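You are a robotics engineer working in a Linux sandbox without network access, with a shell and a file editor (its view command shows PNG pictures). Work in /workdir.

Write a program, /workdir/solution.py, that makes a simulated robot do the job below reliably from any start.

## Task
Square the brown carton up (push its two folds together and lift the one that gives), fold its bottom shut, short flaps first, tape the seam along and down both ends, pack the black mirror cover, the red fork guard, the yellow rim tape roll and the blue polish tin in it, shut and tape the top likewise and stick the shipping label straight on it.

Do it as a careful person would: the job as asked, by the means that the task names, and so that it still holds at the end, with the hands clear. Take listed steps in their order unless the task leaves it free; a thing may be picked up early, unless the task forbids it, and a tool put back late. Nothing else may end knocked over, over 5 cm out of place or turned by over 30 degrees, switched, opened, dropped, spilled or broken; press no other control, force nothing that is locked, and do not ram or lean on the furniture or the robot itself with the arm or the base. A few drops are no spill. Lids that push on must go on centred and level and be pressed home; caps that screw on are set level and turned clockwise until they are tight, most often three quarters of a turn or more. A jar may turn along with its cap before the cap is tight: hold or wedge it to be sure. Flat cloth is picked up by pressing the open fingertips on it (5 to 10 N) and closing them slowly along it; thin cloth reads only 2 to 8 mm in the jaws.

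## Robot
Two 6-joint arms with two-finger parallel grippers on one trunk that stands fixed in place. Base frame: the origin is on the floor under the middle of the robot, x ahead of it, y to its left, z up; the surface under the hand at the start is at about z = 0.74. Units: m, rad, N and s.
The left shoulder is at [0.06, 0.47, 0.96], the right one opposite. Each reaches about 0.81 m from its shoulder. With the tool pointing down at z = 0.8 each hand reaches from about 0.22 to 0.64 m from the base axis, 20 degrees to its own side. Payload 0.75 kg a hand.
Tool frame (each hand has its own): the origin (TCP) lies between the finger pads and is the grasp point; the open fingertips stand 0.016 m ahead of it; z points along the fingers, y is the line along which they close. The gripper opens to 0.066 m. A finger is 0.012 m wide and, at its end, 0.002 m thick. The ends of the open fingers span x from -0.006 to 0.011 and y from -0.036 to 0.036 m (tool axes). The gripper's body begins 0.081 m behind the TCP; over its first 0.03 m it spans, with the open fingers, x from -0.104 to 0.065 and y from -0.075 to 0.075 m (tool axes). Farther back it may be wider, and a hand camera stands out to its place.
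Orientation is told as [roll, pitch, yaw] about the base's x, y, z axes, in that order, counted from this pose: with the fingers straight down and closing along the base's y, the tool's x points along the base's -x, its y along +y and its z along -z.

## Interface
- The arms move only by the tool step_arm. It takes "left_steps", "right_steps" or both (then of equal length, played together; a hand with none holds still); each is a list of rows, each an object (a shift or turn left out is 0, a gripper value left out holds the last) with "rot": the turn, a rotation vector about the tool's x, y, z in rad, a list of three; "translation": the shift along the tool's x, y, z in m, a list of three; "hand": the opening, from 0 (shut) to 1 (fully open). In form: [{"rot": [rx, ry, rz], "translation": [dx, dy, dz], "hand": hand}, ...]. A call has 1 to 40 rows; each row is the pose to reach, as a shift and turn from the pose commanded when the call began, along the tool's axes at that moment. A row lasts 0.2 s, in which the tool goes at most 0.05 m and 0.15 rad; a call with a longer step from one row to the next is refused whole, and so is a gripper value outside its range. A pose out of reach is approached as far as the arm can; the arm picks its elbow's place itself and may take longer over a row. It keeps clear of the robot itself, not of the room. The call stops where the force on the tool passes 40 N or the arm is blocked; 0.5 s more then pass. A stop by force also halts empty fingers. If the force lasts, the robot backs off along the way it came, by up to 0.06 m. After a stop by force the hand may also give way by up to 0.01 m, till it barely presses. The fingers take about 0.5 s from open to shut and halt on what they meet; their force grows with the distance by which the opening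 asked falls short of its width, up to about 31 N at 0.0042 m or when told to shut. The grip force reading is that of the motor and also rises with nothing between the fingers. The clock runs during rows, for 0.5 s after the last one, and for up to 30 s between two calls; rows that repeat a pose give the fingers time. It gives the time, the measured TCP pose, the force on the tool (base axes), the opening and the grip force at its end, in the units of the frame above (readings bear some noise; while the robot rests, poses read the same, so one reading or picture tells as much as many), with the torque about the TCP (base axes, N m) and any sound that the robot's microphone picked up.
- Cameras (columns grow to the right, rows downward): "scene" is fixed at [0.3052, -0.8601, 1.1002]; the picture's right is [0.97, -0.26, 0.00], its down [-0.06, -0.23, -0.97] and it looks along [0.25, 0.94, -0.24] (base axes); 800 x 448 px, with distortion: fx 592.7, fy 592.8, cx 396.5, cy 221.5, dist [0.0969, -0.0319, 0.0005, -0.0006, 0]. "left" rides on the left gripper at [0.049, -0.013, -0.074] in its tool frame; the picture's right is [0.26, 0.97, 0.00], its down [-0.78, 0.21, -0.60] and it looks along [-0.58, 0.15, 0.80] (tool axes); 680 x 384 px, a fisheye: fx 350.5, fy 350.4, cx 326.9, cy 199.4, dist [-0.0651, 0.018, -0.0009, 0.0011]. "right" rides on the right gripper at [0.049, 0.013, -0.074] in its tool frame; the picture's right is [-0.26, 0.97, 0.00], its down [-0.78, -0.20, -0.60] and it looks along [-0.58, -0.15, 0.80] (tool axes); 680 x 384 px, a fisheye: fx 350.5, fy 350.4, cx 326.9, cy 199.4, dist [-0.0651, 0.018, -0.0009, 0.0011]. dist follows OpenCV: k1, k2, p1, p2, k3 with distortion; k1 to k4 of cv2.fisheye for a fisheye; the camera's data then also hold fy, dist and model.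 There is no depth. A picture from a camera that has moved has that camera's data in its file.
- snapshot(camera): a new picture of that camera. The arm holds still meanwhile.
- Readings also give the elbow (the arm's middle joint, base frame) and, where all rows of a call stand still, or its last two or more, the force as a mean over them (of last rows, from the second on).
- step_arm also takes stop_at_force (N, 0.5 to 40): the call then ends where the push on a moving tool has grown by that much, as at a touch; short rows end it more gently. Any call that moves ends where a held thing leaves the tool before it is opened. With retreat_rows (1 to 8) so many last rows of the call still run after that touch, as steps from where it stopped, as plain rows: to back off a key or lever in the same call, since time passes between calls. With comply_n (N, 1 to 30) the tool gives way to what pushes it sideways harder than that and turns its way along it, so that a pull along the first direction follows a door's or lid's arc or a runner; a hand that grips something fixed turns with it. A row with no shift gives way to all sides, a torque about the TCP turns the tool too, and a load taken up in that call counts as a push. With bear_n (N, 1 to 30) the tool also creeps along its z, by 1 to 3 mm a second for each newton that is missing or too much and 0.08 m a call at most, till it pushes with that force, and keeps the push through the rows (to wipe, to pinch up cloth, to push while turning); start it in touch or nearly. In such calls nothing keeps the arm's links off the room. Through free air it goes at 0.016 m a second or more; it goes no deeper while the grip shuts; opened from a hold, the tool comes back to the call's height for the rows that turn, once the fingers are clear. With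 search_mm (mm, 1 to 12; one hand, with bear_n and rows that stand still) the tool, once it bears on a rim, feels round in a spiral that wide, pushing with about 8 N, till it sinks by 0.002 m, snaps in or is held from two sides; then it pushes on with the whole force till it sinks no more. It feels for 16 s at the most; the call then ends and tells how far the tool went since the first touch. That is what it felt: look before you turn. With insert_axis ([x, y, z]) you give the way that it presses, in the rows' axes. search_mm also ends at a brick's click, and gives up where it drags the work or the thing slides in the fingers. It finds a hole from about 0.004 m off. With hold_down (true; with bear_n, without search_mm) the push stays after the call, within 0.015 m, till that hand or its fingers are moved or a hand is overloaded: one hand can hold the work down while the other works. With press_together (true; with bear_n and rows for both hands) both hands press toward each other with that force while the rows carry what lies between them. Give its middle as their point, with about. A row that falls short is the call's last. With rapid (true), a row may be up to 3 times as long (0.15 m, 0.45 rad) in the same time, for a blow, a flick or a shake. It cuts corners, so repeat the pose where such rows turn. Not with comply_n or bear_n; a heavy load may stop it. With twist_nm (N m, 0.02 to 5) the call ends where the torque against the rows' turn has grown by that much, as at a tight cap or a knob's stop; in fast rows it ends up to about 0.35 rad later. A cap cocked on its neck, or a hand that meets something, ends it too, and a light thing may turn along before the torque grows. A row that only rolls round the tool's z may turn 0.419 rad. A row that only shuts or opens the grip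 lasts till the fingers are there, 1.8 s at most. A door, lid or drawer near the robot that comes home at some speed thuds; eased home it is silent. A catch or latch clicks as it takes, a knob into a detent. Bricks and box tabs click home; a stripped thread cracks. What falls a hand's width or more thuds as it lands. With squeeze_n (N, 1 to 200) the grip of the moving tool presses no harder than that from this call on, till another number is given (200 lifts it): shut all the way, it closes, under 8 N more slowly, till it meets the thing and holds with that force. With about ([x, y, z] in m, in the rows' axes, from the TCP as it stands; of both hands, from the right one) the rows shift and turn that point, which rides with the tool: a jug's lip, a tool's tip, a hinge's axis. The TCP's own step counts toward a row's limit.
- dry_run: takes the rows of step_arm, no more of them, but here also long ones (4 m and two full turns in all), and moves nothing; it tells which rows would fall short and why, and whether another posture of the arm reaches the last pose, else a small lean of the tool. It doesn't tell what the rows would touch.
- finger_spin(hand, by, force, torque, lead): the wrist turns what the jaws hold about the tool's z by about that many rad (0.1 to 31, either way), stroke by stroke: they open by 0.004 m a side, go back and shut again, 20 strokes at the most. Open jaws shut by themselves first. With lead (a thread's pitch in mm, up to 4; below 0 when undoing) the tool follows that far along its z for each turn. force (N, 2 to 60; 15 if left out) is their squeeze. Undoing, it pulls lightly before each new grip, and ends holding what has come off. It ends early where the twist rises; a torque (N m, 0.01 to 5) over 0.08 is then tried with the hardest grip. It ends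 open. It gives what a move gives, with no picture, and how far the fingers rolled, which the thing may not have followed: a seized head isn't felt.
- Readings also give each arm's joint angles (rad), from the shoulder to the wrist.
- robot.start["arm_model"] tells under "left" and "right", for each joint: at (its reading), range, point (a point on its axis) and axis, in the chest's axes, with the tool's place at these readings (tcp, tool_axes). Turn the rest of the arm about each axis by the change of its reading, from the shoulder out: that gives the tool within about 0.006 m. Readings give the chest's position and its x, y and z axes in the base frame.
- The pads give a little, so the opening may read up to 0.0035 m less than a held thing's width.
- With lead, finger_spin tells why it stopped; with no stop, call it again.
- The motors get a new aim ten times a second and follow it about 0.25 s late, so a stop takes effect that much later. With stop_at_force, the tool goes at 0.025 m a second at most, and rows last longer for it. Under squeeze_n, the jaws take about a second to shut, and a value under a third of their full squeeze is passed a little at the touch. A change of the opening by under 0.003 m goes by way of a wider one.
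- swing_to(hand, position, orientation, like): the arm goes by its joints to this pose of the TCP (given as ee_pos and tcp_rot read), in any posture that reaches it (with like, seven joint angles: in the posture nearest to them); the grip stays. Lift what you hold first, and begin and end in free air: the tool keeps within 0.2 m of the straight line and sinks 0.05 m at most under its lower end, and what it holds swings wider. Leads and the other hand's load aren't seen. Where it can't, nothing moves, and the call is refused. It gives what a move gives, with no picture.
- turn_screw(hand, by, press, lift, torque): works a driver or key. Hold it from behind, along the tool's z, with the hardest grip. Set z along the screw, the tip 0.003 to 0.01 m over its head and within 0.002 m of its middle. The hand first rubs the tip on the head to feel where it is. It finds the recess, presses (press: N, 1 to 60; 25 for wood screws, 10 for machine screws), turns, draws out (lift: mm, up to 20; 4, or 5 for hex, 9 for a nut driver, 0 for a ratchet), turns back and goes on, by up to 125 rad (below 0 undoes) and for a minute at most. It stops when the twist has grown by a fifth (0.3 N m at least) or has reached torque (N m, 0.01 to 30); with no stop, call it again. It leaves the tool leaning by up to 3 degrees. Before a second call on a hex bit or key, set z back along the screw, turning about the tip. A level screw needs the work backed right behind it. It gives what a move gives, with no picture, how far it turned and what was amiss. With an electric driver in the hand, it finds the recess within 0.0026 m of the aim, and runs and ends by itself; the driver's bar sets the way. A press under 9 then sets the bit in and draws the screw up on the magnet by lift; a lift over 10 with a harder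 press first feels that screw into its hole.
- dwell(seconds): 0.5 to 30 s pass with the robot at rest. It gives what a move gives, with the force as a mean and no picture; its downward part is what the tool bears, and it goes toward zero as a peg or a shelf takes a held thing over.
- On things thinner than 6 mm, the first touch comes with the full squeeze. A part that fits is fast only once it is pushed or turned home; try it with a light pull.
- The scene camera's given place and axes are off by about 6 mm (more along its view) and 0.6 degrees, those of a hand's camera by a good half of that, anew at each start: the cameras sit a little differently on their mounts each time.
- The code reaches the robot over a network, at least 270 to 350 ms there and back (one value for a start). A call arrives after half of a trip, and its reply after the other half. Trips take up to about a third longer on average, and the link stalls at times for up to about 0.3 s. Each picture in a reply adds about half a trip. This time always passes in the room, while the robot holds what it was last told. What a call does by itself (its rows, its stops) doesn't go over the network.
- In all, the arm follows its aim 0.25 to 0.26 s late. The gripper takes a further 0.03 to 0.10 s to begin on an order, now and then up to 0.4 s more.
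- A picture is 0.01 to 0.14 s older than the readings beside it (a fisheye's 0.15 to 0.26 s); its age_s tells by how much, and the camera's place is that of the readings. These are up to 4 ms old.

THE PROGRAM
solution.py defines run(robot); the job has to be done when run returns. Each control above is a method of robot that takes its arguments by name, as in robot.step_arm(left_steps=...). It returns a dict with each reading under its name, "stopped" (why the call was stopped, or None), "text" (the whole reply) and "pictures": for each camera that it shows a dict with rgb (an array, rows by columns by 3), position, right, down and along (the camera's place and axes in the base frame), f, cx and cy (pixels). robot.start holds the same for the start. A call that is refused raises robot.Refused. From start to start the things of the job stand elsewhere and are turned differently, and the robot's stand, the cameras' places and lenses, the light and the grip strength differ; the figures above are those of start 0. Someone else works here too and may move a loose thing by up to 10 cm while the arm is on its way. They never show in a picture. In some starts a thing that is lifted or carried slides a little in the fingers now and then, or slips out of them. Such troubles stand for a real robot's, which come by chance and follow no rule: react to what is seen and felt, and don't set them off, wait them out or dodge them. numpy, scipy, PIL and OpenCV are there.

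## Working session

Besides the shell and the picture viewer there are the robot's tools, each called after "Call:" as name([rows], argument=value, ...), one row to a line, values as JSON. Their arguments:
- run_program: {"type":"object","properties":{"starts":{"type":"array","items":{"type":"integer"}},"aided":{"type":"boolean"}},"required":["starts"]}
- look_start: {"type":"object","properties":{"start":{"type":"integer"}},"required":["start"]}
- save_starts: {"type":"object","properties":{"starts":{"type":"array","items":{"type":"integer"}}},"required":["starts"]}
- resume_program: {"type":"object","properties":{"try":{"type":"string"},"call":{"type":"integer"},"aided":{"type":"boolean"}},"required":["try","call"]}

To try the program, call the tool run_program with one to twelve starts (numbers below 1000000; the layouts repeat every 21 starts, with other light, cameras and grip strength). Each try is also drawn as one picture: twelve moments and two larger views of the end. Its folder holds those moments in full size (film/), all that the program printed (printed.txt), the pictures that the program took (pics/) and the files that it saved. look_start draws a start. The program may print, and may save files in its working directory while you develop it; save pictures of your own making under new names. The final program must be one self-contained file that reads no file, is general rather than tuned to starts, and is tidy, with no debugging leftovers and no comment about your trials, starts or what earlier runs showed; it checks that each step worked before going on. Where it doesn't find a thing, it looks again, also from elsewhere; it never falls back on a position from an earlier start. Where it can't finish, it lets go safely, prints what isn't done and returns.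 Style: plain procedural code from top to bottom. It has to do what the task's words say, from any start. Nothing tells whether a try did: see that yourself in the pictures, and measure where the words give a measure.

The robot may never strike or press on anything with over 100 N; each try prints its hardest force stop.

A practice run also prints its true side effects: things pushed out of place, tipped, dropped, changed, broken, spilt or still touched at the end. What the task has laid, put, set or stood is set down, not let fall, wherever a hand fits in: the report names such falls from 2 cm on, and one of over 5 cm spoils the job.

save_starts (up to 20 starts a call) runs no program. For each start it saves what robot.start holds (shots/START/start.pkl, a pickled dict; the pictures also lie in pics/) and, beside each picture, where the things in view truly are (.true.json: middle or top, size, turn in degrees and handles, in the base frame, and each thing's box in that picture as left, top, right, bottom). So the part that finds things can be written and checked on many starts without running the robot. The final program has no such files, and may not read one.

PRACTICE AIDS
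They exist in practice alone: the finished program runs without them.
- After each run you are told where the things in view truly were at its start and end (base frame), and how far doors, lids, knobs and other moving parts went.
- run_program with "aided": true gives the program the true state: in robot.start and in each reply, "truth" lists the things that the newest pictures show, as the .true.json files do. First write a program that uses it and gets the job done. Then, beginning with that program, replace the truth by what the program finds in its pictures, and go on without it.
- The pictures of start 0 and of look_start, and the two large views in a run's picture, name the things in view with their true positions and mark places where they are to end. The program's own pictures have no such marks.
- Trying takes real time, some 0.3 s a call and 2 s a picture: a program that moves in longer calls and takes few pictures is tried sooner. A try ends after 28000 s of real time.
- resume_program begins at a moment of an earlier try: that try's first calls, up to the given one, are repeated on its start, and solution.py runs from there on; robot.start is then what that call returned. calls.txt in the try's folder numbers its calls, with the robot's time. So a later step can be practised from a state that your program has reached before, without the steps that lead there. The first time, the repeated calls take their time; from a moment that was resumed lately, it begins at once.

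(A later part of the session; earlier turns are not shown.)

View /workdir/runs/089_start343/film.png

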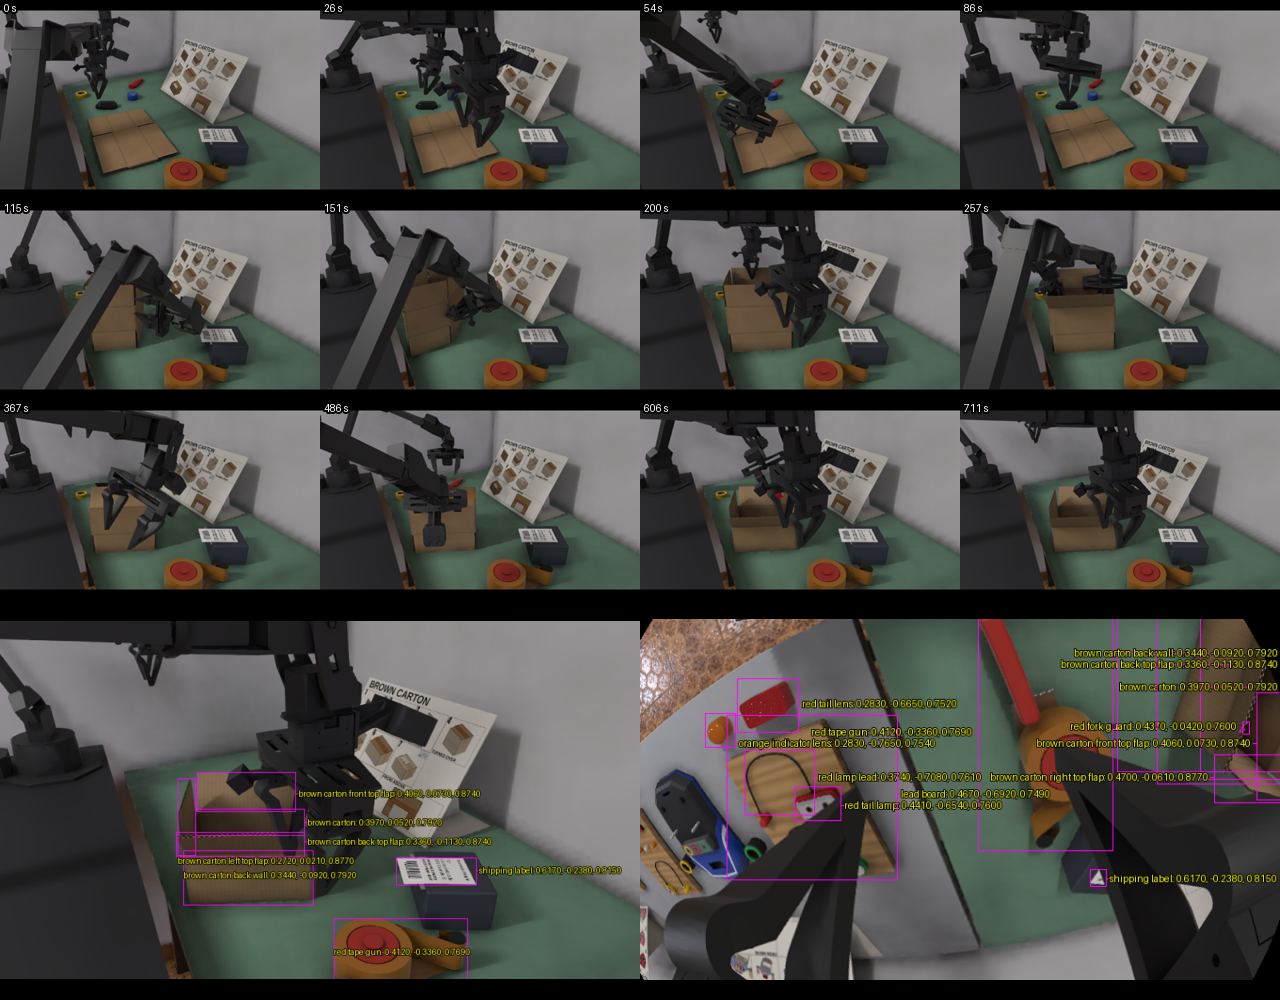

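```bash
cd /workdir && sed -n 235,275p runs/089_start343/calls.txt | cut -c1-100 | paste - - - ; ls runs/089_start343/pics/*.png | tail -40 | xargs -n1 basename | tr '\n' ' '; cat mont.py; cat src/c_find.py
```

```text
235 546.0 s step_arm	236 547.5 s step_arm	237 549.5 s swing_to
238 551.1 s step_arm	239 551.4 s snapshot	240 551.9 s snapshot
241 554.0 s swing_to	242 555.5 s swing_to	243 557.0 s step_arm
244 557.2 s snapshot	245 559.8 s swing_to	246 561.8 s step_arm
247 562.1 s snapshot	248 564.9 s step_arm	249 567.1 s step_arm
250 569.1 s step_arm	251 573.7 s step_arm	252 577.4 s step_arm
253 578.6 s step_arm	254 581.8 s step_arm	255 583.1 s step_arm
256 585.4 s swing_to	257 586.8 s step_arm	258 587.1 s snapshot
259 589.6 s swing_to	260 591.8 s step_arm	261 592.1 s snapshot
262 594.9 s step_arm	263 596.9 s step_arm	264 599.0 s step_arm
265 605.8 s step_arm	266 609.6 s step_arm	267 610.9 s step_arm
268 613.9 s step_arm	269 615.6 s step_arm	270 617.5 s swing_to
271 619.0 s step_arm	272 620.6 s step_arm	273 620.9 s snapshot
274 627.1 s swing_to	275 629.2 s step_arm	
168_right.png 183_left.png 184_right.png 187_right.png 191_right.png 194_right.png 197_right.png 208_left.png 210_left.png 236_left.png 237_right.png 240_left.png 243_right.png 260_left.png 261_right.png 279_left.png 280_right.png 284_left.png 287_left.png 299_left.png 302_left.png 315_left.png 318_left.png 328_left.png 331_left.png 334_left.png 337_left.png 340_left.png 343_left.png 346_left.png 349_left.png 353_left.png 356_left.png 359_left.png 362_left.png 365_left.png 368_left.png 371_left.png 374_left.png 377_left.png import sys,cv2,numpy as np
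def mont(files,out,cols=3,w=None,labels=None):
    ims=[cv2.imread(f) if isinstance(f,str) else f for f in files]
    if w: ims=[cv2.resize(i,(w,int(i.shape[0]*w/i.shape[1])),interpolation=cv2.INTER_AREA if w<i.shape[1] else cv2.INTER_CUBIC) for i in ims]
    H=max(i.shape[0] for i in ims);W=max(i.shape[1] for i in ims)
    rows=(len(ims)+cols-1)//cols
    M=np.zeros((rows*H,cols*W,3),np.uint8)
    for k,i in enumerate(ims):
        y,x=k//cols*H,k%cols*W
        M[y:y+i.shape[0],x:x+i.shape[1]]=i
        l=labels[k] if labels else (files[k].split('/')[-1][:-4] if isinstance(files[k],str) else str(k))
        cv2.putText(M,str(l),(x+4,y+16),0,0.5,(0,255,255),1)
    cv2.imwrite(out,M)
if __name__=='__main__':
    mont(sys.argv[4:],sys.argv[1],int(sys.argv[2]),int(sys.argv[3]) or None)


# ---------------------------------------------------------------- shapes in pictures

def block(middle, a, b, c):
    """Corners of a block with the half edges a, b and c."""
    return middle + np.array(list(product((1, -1), repeat=3))) @ np.array([a, b, c])


def drum(middle, radius, half):
    """Points on the rims of a cylinder that stands along z."""
    return middle + np.array([radius * level(a) + s * half * Z for a in range(0, 360, 20) for s in (1, -1)])


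def outline(view, solids):
    """Dots on the outline of some convex solids, as (weights of their corners, direction, outward side)."""
    corners = np.concatenate(solids)
    seen = (corners - view.pose[0]) @ view.pose[1]
    flat = (seen[:, :2] / np.maximum(seen[:, 2:], 0.02)).astype(np.float32)
    ends = np.cumsum([len(solid) for solid in solids])
    hulls = [end - len(solid) + cv2.convexHull(flat[end - len(solid):end], returnPoints=False).ravel() for solid, end in zip(solids, ends)]
    dots, pick = [], np.eye(len(corners))
    for hull in hulls:
        for i, j in zip(hull, np.roll(hull, -1)):
            length, out = np.linalg.norm(corners[j] - corners[i]), unit((flat[j] - flat[i])[::-1] * vec(1, -1))
            for t in np.linspace(0, 1, 2 * round(length / 0.005) + 1)[1::2]:
                weights = (1 - t) * pick[i] + t * pick[j]
                spot = weights @ seen
                beside = tuple(spot[:2] / max(spot[2], 0.02) + 0.008 * out)
                if all(cv2.pointPolygonTest(flat[other], beside, False) < 0 for other in hulls):
                    dots.append((weights, (corners[j] - corners[i]) / length, view.pose[1][:, :2] @ out))
    return [np.array(column) for column in zip(*dots)]


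def rim_of(test):
    """An edge strength for find_edges: the step in colour where `test` ceases to hold."""
    def strength(rgb, tone):
        inside, outside = test(tone), ~test(tone) & (tone[..., 2] > HIDDEN)
        step = ahead(rgb, -4) - ahead(rgb, 4)
        slope = (fall(rgb) * step).sum(2) / (np.linalg.norm(step, axis=2) + 1)
        return slope / 6 * (ahead(inside, -3) & ahead(inside, -5) & ahead(outside, 3) & ahead(outside, 5))
    return strength


def agreement(views, solids, test):
    """The share of the solids' outline along which the pictures show the right colour inside and another outside."""
    good = bad = dots = 0
    for view in views:
        weights, _, out = outline(view, solids)
        points = weights @ np.concatenate(solids)
        middle = project(view, points)
        step = project(view, points + out * 1e-4) - middle
        step *= 4 / np.linalg.norm(step, axis=1, keepdims=True)
        inside, outside = sample(view.tone, np.array([middle - step, middle + step]), -9.0)
        good += (test(inside) & ~test(outside) & (outside[:, 2] > HIDDEN)).sum()
        over_table = on_level(view, middle + step, TABLE)[:, 0] > NEAR_EDGE      # the floor may have the colour of card
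        bad += (test(outside) & over_table | ~test(inside) & (inside[:, 2] > -0.7)).sum()
        dots += len(points)
    return good / max(good + bad, 0.3 * dots)


def softened(errors):
    """Errors whose squares grow only in proportion when they are large."""
    return errors / (1 + errors ** 2) ** 0.25


def fit_shape(views, shape, start, spread, test):
    """The numbers x, near `start`, for which the solids shape(x) match the pictures, or None."""
    def errors(x):
        corners = np.concatenate(shape(x))
        return np.concatenate([misfit(v, dots[0] @ corners, e) for v, dots, e in zip(views, outlines, edges)])

    x, spread = np.array(start, float), np.array(spread, float)
    for reach in (36, 20, 10, 5, 3):
        outlines = [outline(v, shape(x)) for v in views]
        edges = [find_edges(v, (dots[0] @ np.concatenate(shape(x)), *dots[1:]), reach, rim_of(test)) for v, dots in zip(views, outlines)]
        x = least_squares(lambda x: np.r_[softened(errors(x) / 2), 3 * (x - start) / spread], x, x_scale=spread, max_nfev=8).x
    return x if agreement(views, shape(x), test) > 0.68 else None


def patches(view, test, z):
    """Each patch of a colour that shows whole, laid on the level z: its middle, the way it is longest, its length and its width."""
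    mask = cv2.morphologyEx(test(view.tone).astype(np.uint8), cv2.MORPH_OPEN, np.ones((3, 3)))
    mask = cv2.morphologyEx(mask, cv2.MORPH_CLOSE, np.ones((5, 5)))
    unseen = cv2.dilate((view.tone[..., 2] <= HIDDEN).astype(np.uint8), np.ones((5, 5)), borderValue=1)
    found = []
    for contour in cv2.findContours(mask, cv2.RETR_EXTERNAL, cv2.CHAIN_APPROX_NONE)[0]:
        pixels = contour[:, 0]
        if len(pixels) > 40 and unseen[pixels[:, 1], pixels[:, 0]].mean() < 0.06:
            points = on_level(view, pixels, z)
            (x, y), sides, angle = cv2.minAreaRect(points[:, :2].astype(np.float32))
            found.append(SimpleNamespace(at=vec(x, y, z), along=level(angle + 90 * (sides[1] > sides[0])), length=max(sides), width=min(sides),
                                         points=points))
    return [patch for patch in found if 0.18 < patch.at[0] < 0.85 and abs(patch.at[1]) < 0.68]


def share_of(test, view, patch, scale):
    """The share of a patch's outline, scaled about its middle, where the picture shows a colour; not a number where little of it is in view."""
    tone = sample(view.tone, project(view, patch.at + scale * (patch.points - patch.at))[None], -9.0)[0]
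    seen = tone[:, 2] > HIDDEN
    return test(tone[seen]).mean() if seen.sum() > 10 else np.nan


# ---------------------------------------------------------------- the carton

def standing_shape(x, rim):
    """Solids of the standing carton; x holds its place, heading and skew, then the near, far, left and right flaps' angles."""
    at, d, n = vec(x[0], x[1], rim), level(x[2]), level(x[2] - 90 + x[3])
    down = Z * (TABLE - rim) / 2
    solids = [np.vstack([block(at + down, d * LONG, n * (SHORT + CARD), down), block(at + down, d * (LONG + CARD), n * SHORT, down)])]
    for angle, out, hinge, side in zip(x[4:], (d, -d, n, -n), (LONG, LONG, SHORT, SHORT), (n * 0.0715, n * 0.0715, d * 0.102, d * 0.102)):
        up = leaning(Z, -out, angle)
        middle = at + out * (hinge + CARD / 2) + up * FLAP / 2 - Z * CARD * (hinge == LONG)
        solids.append(block(middle, up * FLAP / 2, side, leaning(out, Z, angle) * CARD / 2))
    return solids


def lying_shape(x):
    """The carton lying on a long wall; x holds the place that it had when flat and how far its walls are raised."""
    u = level(x[2])
    left, rise = vec(x[0], x[1], TABLE) + 0.179 * u, 0.148 * leaning(-u, Z, x[3])
    edge = np.array([left, left - 0.21 * u, left - 0.21 * u + rise, left + rise])
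    edge = np.vstack([edge, edge + 0.007 * Z])
    return [np.vstack([edge + s * 0.125 * np.cross(u, Z) for s in (1, -1)])]


def carton_at(x, y, angle, rim, flaps, skew=0.0):
    """The standing carton: the middle of its rim, the ways to its near end and to its left side, and its flaps' angles."""
    top = rim + FLAP * np.cos(np.radians(min(np.abs(flaps).min(), 90)))
    return SimpleNamespace(at=vec(x, y, rim), d=level(angle), n=level(angle - 90), angle=angle, skew=skew, flaps=np.array(flaps, float), top=top)


def numbers(box):
    return np.r_[box.at[:2], box.angle, box.skew, box.flaps]


def fit_standing(views, box):
    """The carton as the pictures show it, near where `box` says, or None."""
    spread = np.r_[0.06, 0.06, 25, 15, np.where(np.abs(box.flaps) < 5, 2, 15)]
    x = fit_shape(views, lambda x: standing_shape(x, box.at[2]), numbers(box), spread, is_carton)
    return None if x is None else carton_at(*x[:3], box.at[2], x[4:], x[3])


def see(hand):
    return hide_fingers(look(hand), width(hand))


def sight(hand, target, azimuth, elevation, distance):
    """A pose within reach from which the hand's camera looks at `target`, as nearly as may be in the given way."""
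    at, axes = nominal_mount(hand)
    home = heading(target - vec(0.06, 0.47 * SIDE[hand], 0))
    poses = []
    for drawn, lowered, roll in product((0, 0.5, 1), (0, 12, 24), (0, 30, -30, 60, -60, 90, -90, 130, -130, 180)):
        ahead_of = level(azimuth + drawn * wrap(home - azimuth))
        along = leaning(ahead_of, -Z, elevation - lowered)
        R = turn(along, roll) @ tool_axes(along, -ahead_of) @ tool_axes(axes[:, 2], X).T
        pose = placed(at, R, target - distance * along)
        poses.append((min(room(hand, [pose])[0] - 0.12, 5 * headroom(pose) - 0.05), pose))
        if poses[-1][0] > 0:
            break
    return max(poses, key=lambda scored: scored[0])[1]


def look_at(target, azimuths, elevation, distance):
    """Pictures of a place, one from each hand named in `azimuths`, with the fingers open."""
    for hand, azimuth in azimuths.items():
        travel(hand, sight(hand, target, azimuth, elevation, distance))
    go({hand: [aim(hand)] for hand in azimuths}, dict.fromkeys(azimuths, 1), rest=2)
    return [see(hand) for hand in azimuths]


def find_standing(box):
    """Look at the standing carton, which should be about as `box` says, though its flaps may not. Gives it as it is, or None."""
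    state.box, at = box, box.at
    others = [[short, short, left, right] for short in (88, 40) for left, right in ((45, 45), (0, 0), (-35, -35), (45, -10), (-10, 45))]
    for attempt, (azimuth, distance) in enumerate(((65, 0.38), (40, 0.42), (90, 0.42))):
        views = look_at(vec(*at[:2], box.at[2] - 0.02), {"left": -azimuth, "right": azimuth}, 48, distance)
        found = fit_standing(views, box)
        if not found:
            rough = rough_place(views, TABLE + 0.05, (LONG + 0.01, SHORT + 0.01), box.angle + np.arange(-60, 61, 4))
            at = at if rough is None else rough
            found = rough is not None and fit_standing(views, carton_at(*rough, box.at[2], box.flaps, box.skew))
        if not found and attempt and box.flaps.any():
            guesses = [carton_at(*box.at[:2], box.angle, box.at[2], flaps, box.skew) for flaps in others]
            guesses.sort(key=lambda guess: -agreement(views, standing_shape(numbers(guess), box.at[2]), is_carton))
            found = next(filter(None, (fit_standing(views, guess) for guess in guesses[:3])), None)
        if found:
            state.box = found
            return found
    return None


def refind(box, flaps=None):
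    found = find_standing(box if flaps is None else carton_at(*box.at[:2], box.angle, box.at[2], flaps))
    if not found:
        raise Trouble("the carton does not stand as it should")
    return found


def fit_lying(views, place):
    return fit_shape(views, lying_shape, place, [0.06, 0.06, 25, 12], is_carton)


def find_lying(place):
    """Look for the carton lying on a long wall, about at `place`. Gives its place and how far its walls are raised, or None."""
    at = place
    for azimuth in (65, 30, 90):
        views = look_at(vec(*at[:2], TABLE), {"left": -azimuth, "right": azimuth}, 52, 0.42)
        for raised in (2, 25, 55, 90):
            half = LONG + SHORT * level(raised)[0]
            rough = rough_place(views, TABLE + 0.005 + SHORT * level(raised)[1], (half, 0.125), range(30, 151, 3))
            if rough is not None:
                at = rough
                found = fit_lying(views, np.r_[rough[:2] + (half - 0.179) * level(rough[2])[:2], rough[2], raised])
                if found is not None:
                    return np.r_[found[:3], found[3] if found[3] > 6 else 2]
    return None


def free_table(place):
    """A map of how far each spot of the table is from the nearest thing, the flat carton at `place` apart."""
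    dx, dy = np.meshgrid(MAP_X - place[0], MAP_Y - place[1], indexing="ij")
    a, b = level(place[2])[:2]
    under = (np.abs(dx * a + dy * b) < 0.195) & (np.abs(dy * a - dx * b) < 0.14)
    free = cv2.morphologyEx((survey(state.views, is_carton, TABLE)[1] | under).astype(np.uint8), cv2.MORPH_CLOSE, np.ones((3, 3)))
    return CELL * (cv2.distanceTransform(free, cv2.DIST_L2, 5) - cv2.distanceTransform(1 - free, cv2.DIST_L2, 5))


def roomiest(free, places, corners, enough):
    """Of some places (x, y, heading), best first, the one that leaves an outline the most room, up to `enough`."""
    edge = np.concatenate([np.linspace(a, b, 16) for a, b in zip(corners, np.roll(corners, 1, axis=0))])

    def score(place):
        x, y = (edge @ turn(Z, place[2]).T)[:, :2].T + np.array(place)[:2, None]
        spare = free[np.searchsorted(MAP_X, x - CELL / 2), np.searchsorted(MAP_Y, y - CELL / 2)].min()
        return min(spare, enough) - 0.2 * np.linalg.norm(np.subtract(place, places[0]) * vec(1, 1, 0.002))
    return max(places, key=score)


# ---------------------------------------------------------------- the other things

def is_black(tone, shade=-1.15):
    """Black, or darker than `shade` where it mirrors a colour."""
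    tint = np.hypot(tone[..., 0] - 0.28, tone[..., 1] - 0.15)
    return (tone[..., 2] < np.where(tint < 0.19, -0.4, shade)) & (tint < 0.5) & (tone[..., 2] > HIDDEN)


def is_jet(tone):
    """Black without the brown of card in deep shade."""
    return is_black(tone) & (tone[..., 1] > 0.03)


def is_red(tone):
    return (tone[..., 0] > 1.1) & (tone[..., 1] > -0.1)


def is_reddish(tone):
    """Red, though it may glare."""
    return (tone[..., 0] > 0.5) & (tone[..., 1] > 0.02)


def is_yellow(tone):
    return (tone[..., 0] > 0.25) & (tone[..., 0] < 0.6) & (tone[..., 1] < -0.55) & (tone[..., 2] > HIDDEN)


def is_blue(tone):
    return (tone[..., 0] < 0.1) & (tone[..., 1] > 0.55)


def is_white(tone):
    return (np.hypot(tone[..., 0] - 0.25, tone[..., 1] - 0.14) < 0.15) & (tone[..., 2] > 0.05)


def is_tape(tone):
    return (tone[..., 0] > 0.52) & (tone[..., 0] < 1.1) & (tone[..., 1] < -0.28)


def spot(view, test, z, length, breadth, allowed=lambda view, patch: patch.at[1] > -0.48):
    """The patch of this colour that has about this length and breadth, or None."""
    fitting = [p for p in patches(view, test, z) if -0.015 < p.length - length < 0.025 and -0.018 < p.width - breadth < 0.03 and allowed(view, p)]
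    return min(fitting, key=lambda p: abs(p.length - length) + abs(p.width - breadth), default=None)


def on_table(view, patch):
    """Whether a patch has bare table round it, on the left arm's side."""
    return patch.at[1] > -0.12 and share_of(partial(is_table, shade=-1.3), view, patch, 1.5) > 0.45


def spot_good(view, test, size):
    """One of the things to pack, lying on the table, or None. A black one is darker than a shadow, and not green."""
    z = TABLE + size[2] / 2
    if test is not is_black:
        return spot(view, test, z, *size[:2], on_table)
    found = (spot(view, partial(is_black, shade=shade), z, *size[:2], on_table) for shade in (-1.15, -1.55, -1.75, -1.35, -2.0))
    return next((patch for patch in found if patch and share_of(partial(is_table, shade=HIDDEN), view, patch, 0.3) < 0.5), None)


def spot_gun(view):
    """The tape gun lying on its plate, by the red hub of its roll and its red handle, or else as it may have fallen, or None."""
    hub = spot(view, is_red, 0.794, 0.066, 0.066)
    handles = [p for p in patches(view, is_reddish, 0.769) if 0.11 < p.length < 0.16 and p.width < 0.05]
    for handle in handles if hub else ():
        angle = heading(hub.at - handle.at) - heading(GUN_ROLL - GUN_HANDLE)
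        if abs(np.linalg.norm((hub.at - handle.at)[:2]) - np.linalg.norm(GUN_ROLL - GUN_HANDLE)) < 0.012 and abs(wrap(heading(handle.along) - angle, 180)) < 10:
            return SimpleNamespace(at=vec(*hub.at[:2], 0.769) - turn(Z, angle) @ GUN_ROLL, angle=angle, handle=handle, upturned=False)
    return spot_upturned_gun(view) or spot_standing_gun(view)


def spot_upturned_gun(view):
    """A gun that has fallen on its hub, by its handle and the part of its hub that shows beside its plate, or None."""
    red = patches(view, is_reddish, 0.765)
    for handle, hub, s in product(red, red, (1, -1)):
        angle = heading(s * handle.along)
        apart = turn(Z, -angle) @ (hub.at - handle.at) - vec(0.138, -0.043, 0)
        if 0.095 < handle.length < 0.14 and handle.width < 0.05 and 0.05 < hub.length < 0.08 and hub.width < 0.035 and np.linalg.norm(apart) < 0.022:
            return SimpleNamespace(at=handle.at - turn(Z, angle) @ (GUN_HANDLE - 0.008 * X) + 0.002 * Z, angle=angle, handle=handle, upturned=True)
    return None


def spot_standing_gun(view):
    """The roll of a gun that has fallen and stands on it, by the tape from there to its nose and the red handle behind, or None."""
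    def tape_with_glare(tone):
        return cv2.morphologyEx(is_tape(tone).astype(np.uint8), cv2.MORPH_CLOSE, np.ones((31, 31)))

    for tape, s in product(patches(view, tape_with_glare, 0.825), (1, -1)):
        nose = s * tape.along
        behind = SimpleNamespace(at=tape.at - (tape.length / 2 + 0.03) * nose, points=tape.points - (tape.length / 2 + 0.03) * nose)
        if 0.12 < tape.length < 0.22 and 0.035 < tape.width < 0.075 and share_of(is_reddish, view, behind, 0.15) > 0.5:
            return SimpleNamespace(at=tape.at - (tape.length / 2 - 0.05) * nose, angle=heading(nose), handle=None)
    return None


def seek(hand, what, spotter, places, distance):
    """Find a thing and measure it from close above: first where it was last seen, then from above each of some places."""
    def from_above(target, far, elevation=80):
        azimuth = heading(target - vec(0.06, 0.47 * SIDE[hand], 0))
        if target[0] < 0.25:        # look back, in under the stand
            azimuth, elevation, far = 0, elevation + 28, min(far, 0.32)
        state.views += look_at(target, {hand: azimuth}, elevation, far)
        return spotter(state.views[-1])

    for place in [None] + places:
        known = from_above(vec(*place, TABLE), 0.38) if place else next(filter(None, map(spotter, state.views[::-1])), None)
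        far = distance
        for elevation in (80, 80, 68, 88) if known else ():
            thing = from_above(known.at, far, elevation)
            if thing and np.linalg.norm((thing.at - known.at)[:2]) < 0.03:
                return thing
            known, far = (thing, distance) if thing else (known, min(far + 0.07, 0.42))
    raise Trouble(f"the {what} was not found")


def still_there(view, patch):
    """Whether no bare table shows where a patch was."""
    return share_of(partial(is_table, shade=-0.65), view, patch, 0.7) < 0.12
```

```bash
cd /workdir && P=runs/089_start343/pics && python3 mont.py tmp/m.png 3 560 $P/279_left.png $P/284_left.png $P/287_left.png $P/299_left.png $P/302_left.png $P/315_left.png $P/318_left.png $P/328_left.png $P/331_left.png $P/334_left.png $P/337_left.png $P/340_left.png; sed -n 274,290p runs/089_start343/calls.txt | paste - - -; ls runs/089_start343 runs/089_start343/film
```

```text
274 627.1 s swing_to	275 629.2 s step_arm	276 629.5 s snapshot
277 632.3 s step_arm	278 633.9 s step_arm	279 635.9 s step_arm
280 639.1 s step_arm	281 640.2 s step_arm	282 641.6 s step_arm
283 643.7 s swing_to	284 645.1 s step_arm	285 645.4 s snapshot
286 648.2 s swing_to	287 649.6 s step_arm	288 650.0 s snapshot
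289 651.5 s swing_to	290 652.9 s step_arm	
runs/089_start343:
calls.txt
film
film.png
pics
printed.txt
solution.py

runs/089_start343/film:
00_0s.png
01_26s.png
02_54s.png
03_86s.png
04_115s.png
05_151s.png
06_200s.png
07_257s.png
08_367s.png
09_486s.png
10_606s.png
11_711s.png
```

View /workdir/tmp/m.png

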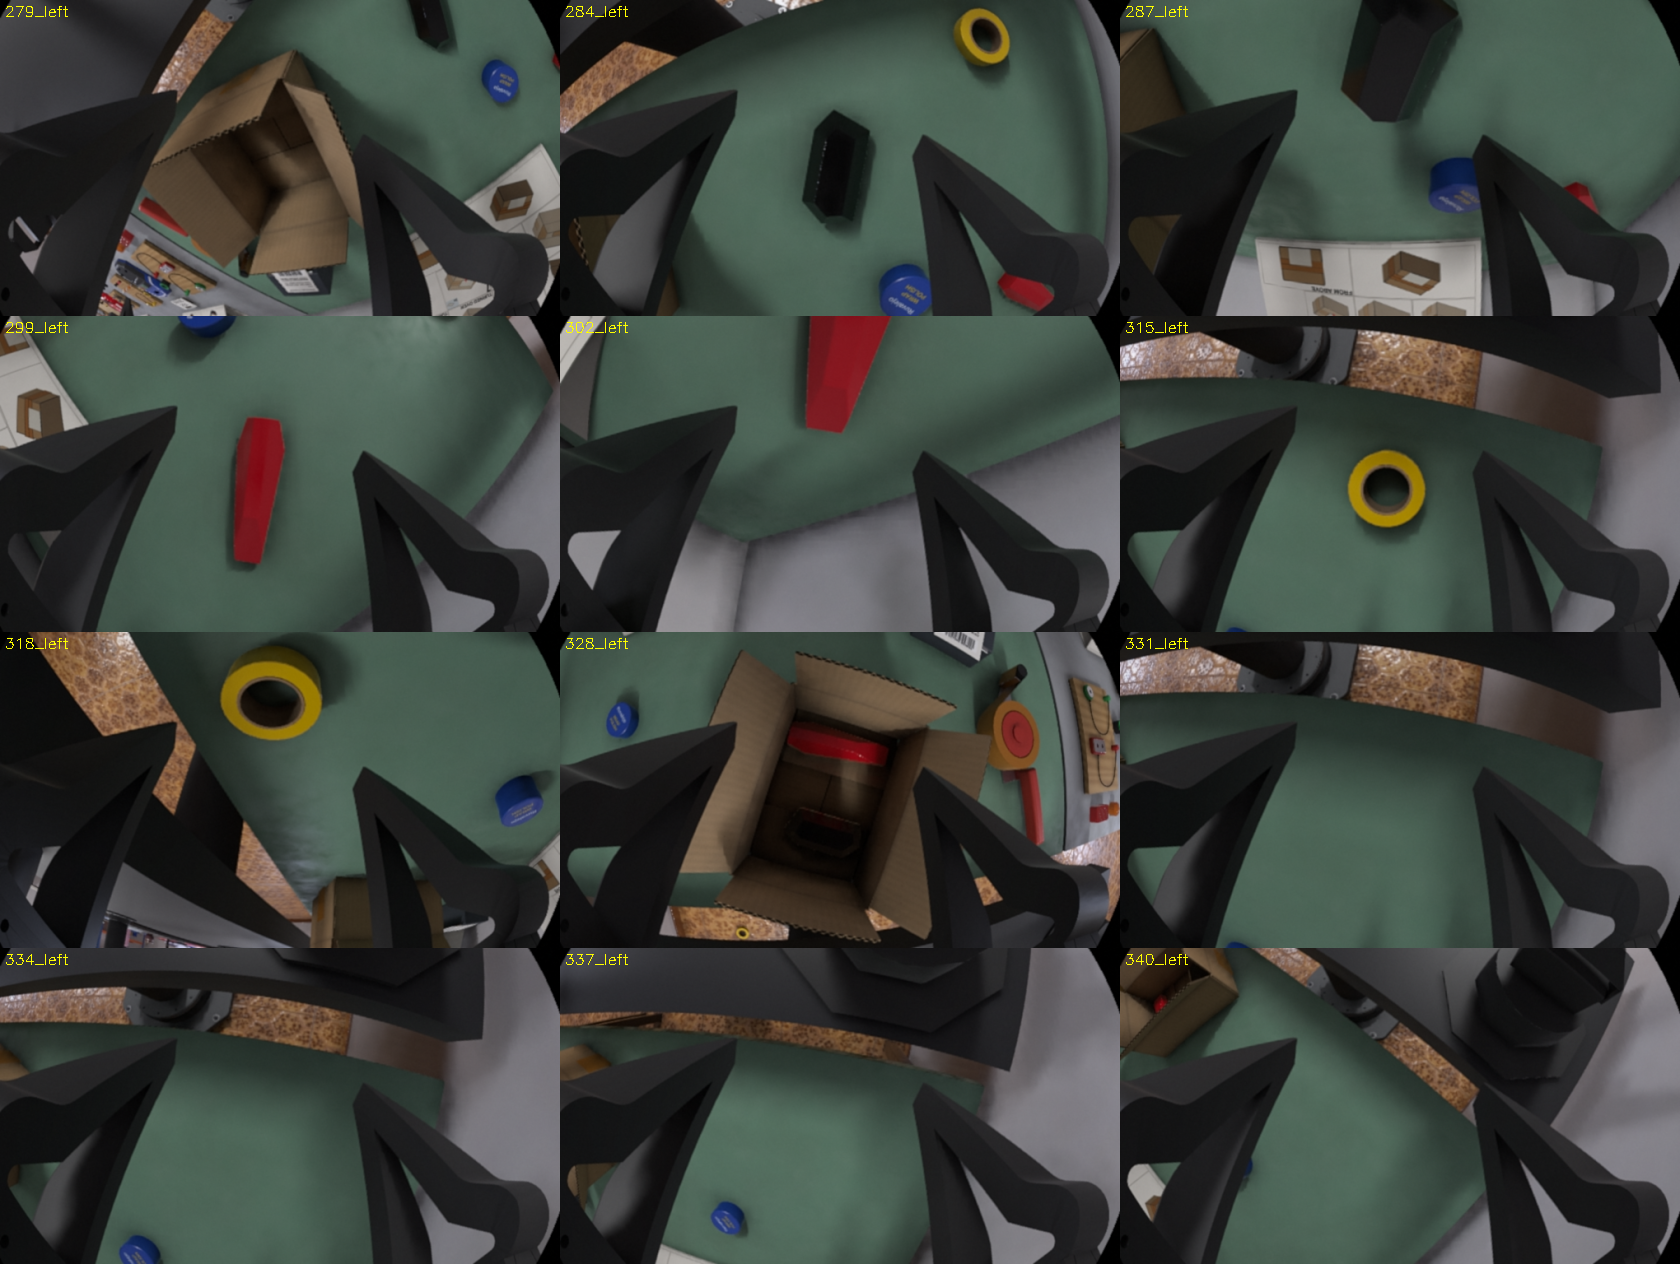

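```bash
cd /workdir && P=runs/089_start341/pics && ls $P/*.png | tail -24 | xargs -n1 basename | tr '\n' ' ' && python3 mont.py tmp/m.png 3 560 $(ls $P/*_right.png | tail -15); cat tmp/off.py; cat src/b_vision.py
```

```text
327_left.png 340_left.png 345_left.png 358_left.png 361_left.png 373_left.png 374_right.png 389_left.png 390_right.png 406_left.png 407_right.png 410_right.png 413_right.png 424_left.png 426_left.png 450_left.png 451_right.png 454_left.png 457_right.png 461_right.png 464_right.png 467_right.png 470_right.png 474_right.png import sys,json,glob,cv2,numpy as np
sys.path.insert(0,'/workdir')
import solution as S
from types import SimpleNamespace
class Rb:
    def snapshot(self,camera):
        d=json.load(open(self.f.replace('.png','.json')))
        d={k:(np.array(v) if isinstance(v,list) else v) for k,v in d.items()}
        d['rgb']=cv2.imread(self.f)[...,::-1].copy()
        return {'pictures':{camera:d}}
def load(run,hand='left'):
    S.state.robot=Rb(); S.state.white={}
    S.state.arm={h:SimpleNamespace(offset=np.zeros(6),mount=np.zeros(6),lost=False) for h in S.SIDE}
    S.read_joints=lambda hand:None
    out={}
    for f in sorted(glob.glob(f'runs/{run}/pics/*_{hand}.png')):
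        n=int(f.split('/')[-1].split('_')[0])
        if n==0: continue
        S.state.robot.f=f
        out[n]=S.hide_fingers(S.look(hand),S.OPENING)
    return out


# ---------------------------------------------------------------- cameras

def nominal_mount(hand):
    s = SIDE[hand]
    along = unit(vec(-0.577, 0.153 * s, 0.802))
    right = unit(np.cross(np.cross(along, vec(0.256 * s, 0.9666, 0)), along))
    return vec(0.0487, -0.0128 * s, -0.0738), np.column_stack([right, np.cross(along, right), along])


def mount(hand, error):
    p, R = nominal_mount(hand)
    return p + error[:3], from_rotvec(error[3:]) @ R


def camera_pose(view, offset, mount_error):
    p, R = forward(view.hand, view.joints + offset)
    at, axes = mount(view.hand, mount_error)
    return p + R @ at, R @ axes


def look(hand):
    """A picture from a hand's camera, with its true pose and its colours relative to the table's green."""
    picture = state.robot.snapshot(camera=hand)["pictures"][hand]
    at, axes = nominal_mount(hand)
    R = Rotation.from_matrix(np.column_stack([picture["right"], picture["down"], picture["along"]])).as_matrix() @ axes.T
    view = SimpleNamespace(hand=hand, lens=picture, joints=inverse(hand, (picture["position"] - R @ at, R), read_joints(hand)))
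    view.pose = camera_pose(view, state.arm[hand].offset, state.arm[hand].mount)
    view.rgb = cv2.GaussianBlur(picture["rgb"].astype(np.float32), (0, 0), 0.8)
    logs = np.log(cv2.GaussianBlur(view.rgb, (0, 0), 0.9) + 4)
    tone = np.dstack([logs[..., 0] - logs[..., 1], logs[..., 2] - logs[..., 1], logs[..., 1]])
    if hand not in state.white:
        green = (tone[..., 0] < -0.1) & (tone[..., 1] < -0.04) & (view.rgb[..., 1] > 45)
        state.white[hand] = np.median(tone[green], axis=0)
    view.tone = tone - state.white[hand].astype(np.float32)
    return view


def hide_fingers(view, opening):
    """Blank out the hand's own fingers, the robot's stand and the dark corners of the picture."""
    at, axes = mount(view.hand, state.arm[view.hand].mount)
    hidden = np.ones(view.tone.shape[:2], np.uint8)
    cv2.circle(hidden, (round(view.lens["cx"]), round(view.lens["cy"])), 350, 0, -1)
    if view.pose[0][2] > STAND_TOP + 0.03:
        rows, columns = np.mgrid[2:hidden.shape[0]:4, 2:hidden.shape[1]:4]
        stand = on_level(view, np.c_[columns.ravel(), rows.ravel()], STAND_TOP)[:, 0] < STAND_FRONT
        hidden |= np.kron(stand.reshape(rows.shape), np.ones((4, 4), np.uint8))
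    for s in (1, -1):
        for t in np.arange(0, 0.07, 0.005):
            corners = [vec(x, s * (opening / 2 + y), 0.016 - k) for k in (t, t + 0.005)
                       for x in (-0.001 - 0.354 * k, 0.0094 + 0.158 * k) for y in (0, 0.002 + 0.554 * k)]
            cv2.fillConvexPoly(hidden, cv2.convexHull(project(view, np.array(corners), (at, axes)).astype(np.int32)), 1)
    view.tone[cv2.dilate(hidden, np.ones((9, 9))) > 0] = -9
    return view


def is_table(tone, shade=-1.0):
    """Green that is brighter than `shade`."""
    return (np.hypot(tone[..., 0], tone[..., 1]) < 0.13) & (tone[..., 2] > shade)


def is_card(tone):
    return (tone[..., 0] > 0.37) & (tone[..., 0] < 0.66) & (tone[..., 1] < -0.05) & (tone[..., 1] > -0.4)


def is_carton(tone):
    """Card or tape."""
    return (tone[..., 0] > 0.37) & (tone[..., 0] < 1.0) & (tone[..., 1] < -0.03) & (tone[..., 1] > -1.2)


def project(view, points, pose=None):
    p, R = pose or view.pose
    c, k = view.lens, view.lens["dist"]
    Q = (np.atleast_2d(points) - p) @ R
    r = np.hypot(Q[:, 0], Q[:, 1]) + 1e-12
    t = np.arctan2(r, Q[:, 2])
    t2 = np.minimum(t * t, 2.5)
    s = t * (1 + t2 * (k[0] + t2 * (k[1] + t2 * (k[2] + t2 * k[3])))) / r
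    return np.column_stack([Q[:, 0] * s * c["f"] + c["cx"], Q[:, 1] * s * c["fy"] + c["cy"]])


def rays(view, pixels):
    c, k = view.lens, view.lens["dist"]
    pixels = np.atleast_2d(pixels)
    x, y = (pixels[:, 0] - c["cx"]) / c["f"], (pixels[:, 1] - c["cy"]) / c["fy"]
    t = d = np.hypot(x, y) + 1e-12
    for _ in range(10):
        t = d / (1 + t ** 2 * (k[0] + t ** 2 * (k[1] + t ** 2 * (k[2] + t ** 2 * k[3]))))
    return np.column_stack([x / d * np.sin(t), y / d * np.sin(t), np.cos(t)]) @ view.pose[1].T


def on_level(view, pixels, z):
    d = rays(view, pixels)
    return view.pose[0] + d * ((z - view.pose[0][2]) / np.minimum(d[:, 2], -1e-3))[:, None]


def sample(image, pixels, outside=0.0):
    """Picture values at an array of pixels (rows by columns by 2)."""
    pixels = pixels.astype(np.float32)
    return cv2.remap(image, pixels[..., 0], pixels[..., 1], cv2.INTER_LINEAR, borderValue=(outside,) * 3)


def dotted(lines, spacing=0.006):
    """Points along lines (from, to, outward) with each point's direction and outward side."""
    parts = []
    for a, b, out in lines:
        n = max(3, int(np.linalg.norm(b - a) / spacing))
        parts.append((np.linspace(a, b, n), np.tile(unit(b - a), (n, 1)), np.tile(out, (n, 1))))
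    return [np.concatenate(column) for column in zip(*parts)]


def find_edges(view, dots, reach, strength, pose=None):
    """Seek the edge across each dot, up to `reach` pixels away. Gives its pixel, its normal and whether it was found.

    strength(rgb, tone) scores each place of the profiles, which run outward in half pixels."""
    points, along, out = dots
    middle = project(view, points, pose)
    normal = (project(view, points + along * 1e-4, pose) - middle)[:, ::-1] * vec(1, -1)
    normal /= np.linalg.norm(normal, axis=1, keepdims=True) + 1e-12
    normal *= np.where(((project(view, points + out * 1e-4, pose) - middle) * normal).sum(1) < 0, -1, 1)[:, None]
    steps = np.arange(-reach - 8, reach + 8.1, 0.5)
    pixels = middle[:, None] + normal[:, None] * steps[None, :, None]
    score = strength(sample(view.rgb, pixels), sample(view.tone, pixels, -9.0))
    k, best = np.arange(len(points)), score[:, 16:-16].argmax(1) + 16
    a, b, c = score[k, best - 1], score[k, best], score[k, best + 1]
    fine = np.where((a > 0) & (c > 0), np.clip((a - c) / np.minimum(2 * (a - 2 * b + c), -1e-6), -1, 1), 0)
    return middle + normal * (steps[best] + 0.5 * fine)[:, None], normal, b > 1


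def misfit(view, points, edges, pose=None):
    pixels, normal, found = edges
    return ((project(view, points, pose) - pixels) * normal).sum(1) * found


def ahead(profiles, pixels):
    """The profiles' values so many pixels farther out."""
    return np.roll(profiles, -int(2 * pixels), axis=1)


def fall(profiles):
    return ahead(profiles, -1) - ahead(profiles, 1)


def card_on_table(rgb, tone):
    card, table = is_card(tone), is_table(tone)
    return fall(rgb[..., 0]) / 10 * (ahead(card, -3) & ahead(card, -5) & (ahead(table, 3) | ahead(table, 6)))


def finger_edge(rgb, tone):
    light = rgb.max(2)
    return -fall(light) / 8 * (ahead(tone[..., 2], -3) < -0.55)


# ---------------------------------------------------------------- calibration

def finger_dots():
    """Outline of the open fingertips, in the tool frame."""
    lines = []
    for s in (1, -1):
        back, a, b, pad = (vec(x, y * s, z) for x, y, z in ((0.014, 0.0487, -0.012), (0.0094, 0.0331, 0.016),
                                                          (-0.001, 0.033, 0.016), (-0.0116, 0.0359, -0.014)))
        lines += [(0.8 * a + 0.2 * b, 0.2 * a + 0.8 * b, vec(0, -s, 1)), (0.9 * b + 0.1 * pad, pad, vec(-1, -s, 0)),
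                  (0.9 * a + 0.1 * back, back, vec(1, 0, 0.5))]
    return dotted(lines, 0.0015)


def flat_dots(place):
    """Outline of the flat carton's upper face; place is (x, y, heading from its right fold to its left)."""
    lines = [(vec(-0.1795, -0.045, 0.0128), vec(-0.1795, 0.045, 0.0128), -X)]
    for s in (1, -1):
        lines += [(vec(0.173, 0.123 * s, 0.0075), vec(0.037, 0.123 * s, 0.012), Y * s),
                  (vec(0.023, 0.1266 * s, 0.0128), vec(-0.17, 0.1266 * s, 0.0128), Y * s),
                  (vec(0.1785, 0.055 * s, 0.0072), vec(0.1785, 0.118 * s, 0.0072), X),
                  (vec(-0.1756, 0.058 * s, 0.0128), vec(-0.1756, 0.12 * s, 0.0128), -X)]
    points, along, out = (a @ spin_z(np.radians(place[2])).T for a in dotted(lines))
    return points + vec(place[0], place[1], TABLE), along, out


def survey(views, test, z):
    """Maps of the table at height z, in which `test` holds and in which bare table shows in some view. Rows go along x."""
    grid = np.dstack([*np.meshgrid(MAP_X, MAP_Y, indexing="ij"), np.full((len(MAP_X), len(MAP_Y)), z)])
    tones = np.array([sample(view.tone, project(view, grid.reshape(-1, 3)).reshape(*grid.shape[:2], 2), -9.0) for view in views])
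    return test(tones).any(0), is_table(tones).any(0)


def rough_place(views, z, half, angles):
    """Where an oblong of card with these half sides lies at height z, to a centimetre or two, or None."""
    card, table = survey(views, is_carton, z)
    votes = np.where(table, -1, card).astype(np.float32)
    dx, dy = np.meshgrid(*[np.arange(-56, 57) * CELL] * 2, indexing="ij")
    best = (0.3, None)
    for angle in angles:
        a, b = level(angle)[:2]
        beyond = np.maximum(np.abs(dx * a + dy * b) - half[0], np.abs(dy * a - dx * b) - half[1])
        kernel = (beyond < 0) - 0.7 * ((beyond > 0) & (beyond < 0.03))
        score = cv2.filter2D(votes, -1, (kernel / (beyond < 0).sum()).astype(np.float32), borderType=cv2.BORDER_CONSTANT)
        i, j = np.unravel_index(score.argmax(), score.shape)
        if score[i, j] > best[0]:
            best = (score[i, j], vec(MAP_X[i], MAP_Y[j], angle))
    return best[1]


def facing(hand, R, target, distance):
    """The tool pose with axes R whose camera looks at `target`, drawn toward the shoulder till it is in reach."""
    at, axes = nominal_mount(hand)
    pose = placed(at + axes[:, 2] * distance, R, target)
    home = vec(0.33, 0.33 * SIDE[hand], 1.0)
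    for t in np.linspace(0, 1, 21):
        trial = pose[0] + (home - pose[0]) * t, R
        if joint_room(inverse(hand, trial)) > 0.1:
            break
    return trial


def mount_shift(views):
    """How the camera sits on its hand, from the fingertips' outline in the mean of the pictures."""
    mean = SimpleNamespace(lens=views[0].lens, rgb=np.mean([v.rgb for v in views], 0), tone=np.mean([v.tone for v in views], 0))
    dots, error = finger_dots(), np.zeros(6)
    for reach in (25, 14, 6, 3):
        edges = find_edges(mean, dots, reach, finger_edge, mount(views[0].hand, error))
        error = least_squares(lambda e: np.r_[misfit(mean, dots[0], edges, mount(views[0].hand, e)), e[:3] / 0.002, e[3:] / 0.003],
                              error, loss="soft_l1").x
    return error, lambda e: misfit(mean, dots[0], edges, mount(views[0].hand, e))


def fit_arms(views, place):
    """Learn joint offsets and camera mounts from pictures of the flat carton. Gives its place, or None where a picture does not fit."""
    fingers = {hand: mount_shift([v for v in views if v.hand == hand]) for hand in SIDE}
    part = {"left": slice(3, 15), "right": slice(15, 27)}
    spread = np.r_[np.radians([0.6, 0.6, 0.6, 2.5, 1.5, 3.0]), [0.004] * 3, [0.006] * 3]
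    x = np.r_[place, np.zeros(6), fingers["left"][0], np.zeros(6), fingers["right"][0]]

    def pose(view, x):
        return camera_pose(view, x[part[view.hand]][:6], x[part[view.hand]][6:])

    def errors(x):
        points = flat_dots(x[:3])[0]
        return np.concatenate([misfit(v, points, e, pose(v, x)) * 0.5 for v, e in zip(views, edges)]
                              + [np.r_[fingers[hand][1](x[part[hand]][6:]), x[part[hand]] / spread] for hand in SIDE])

    for reach in (45, 25, 12, 5, 3):
        dots = flat_dots(x[:3])
        edges = [find_edges(v, dots, reach, card_on_table, pose(v, x)) for v in views]
        x = least_squares(errors, x, loss="soft_l1", f_scale=max(1.0, reach / 10), max_nfev=8,
                          x_scale=np.r_[0.01, 0.01, 1, spread, spread]).x
    dots = flat_dots(x[:3])
    for view in views:
        found = find_edges(view, dots, 20, card_on_table, pose(view, x))
        if (np.abs(misfit(view, dots[0], found, pose(view, x)))[found[2]] < 2.5).sum() < 0.6 * max(found[2].sum(), 20):
            return None
    for hand, arm in state.arm.items():
        arm.target = arm.target + x[part[hand]][:6] - arm.offset
        arm.offset, arm.mount = x[part[hand]][:6], x[part[hand]][6:]
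    return x[:3]


def overview():
    """Pictures of the whole table from above."""
    views = []
    for y, yaw in ((0.36, 0), (0.2, -35)):
        go({hand: [(vec(0.38, y * s, 1.06), turn(Z, yaw * s) @ turn(Y, 25) @ DOWN)] for hand, s in SIDE.items()}, rest=1)
        views += [look(hand) for hand in SIDE]
    return views


def calibrate():
    """Learn the arms' true joint angles and camera mounts from the flat carton, and keep the pictures. Gives the carton's place."""
    for hand in SIDE:
        swing(hand, (vec(0.33, 0.36 * SIDE[hand], 1.06), DOWN))
    for _ in range(3):
        wide = overview()
        place = rough_place(wide, TABLE + 0.01, (0.179, 0.125), range(30, 151, 3))
        if place is None:
            continue
        views = []
        for hand, s in SIDE.items():
            move("right" if hand == "left" else "left", (vec(0.3, -0.42 * s, 1.04), DOWN))
            for lean, pitch, roll in ((55, 0, -20), (50, -15, -90), (20, 15, -80), (5, 20, 0), (30, 0, 50), (60, 10, 60)):
                R = turn(X, -lean * s) @ turn(Y, pitch) @ DOWN @ turn(Z, roll * s)
                pose = facing(hand, R, vec(place[0], place[1], TABLE), 0.33)
                move(hand, (np.maximum(pose[0], vec(0.24, -1, 0.89)), R), rest=1)
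                views.append(look(hand))
        move("right", (vec(0.3, -0.42, 1.04), DOWN))
        place = fit_arms(views, place)
        if place is not None:
            for view in wide + views:
                view.pose = camera_pose(view, state.arm[view.hand].offset, state.arm[view.hand].mount)
            state.views = [hide_fingers(view, OPENING) for view in wide + views]
            return place
    raise Trouble("the flat carton was not found")
```

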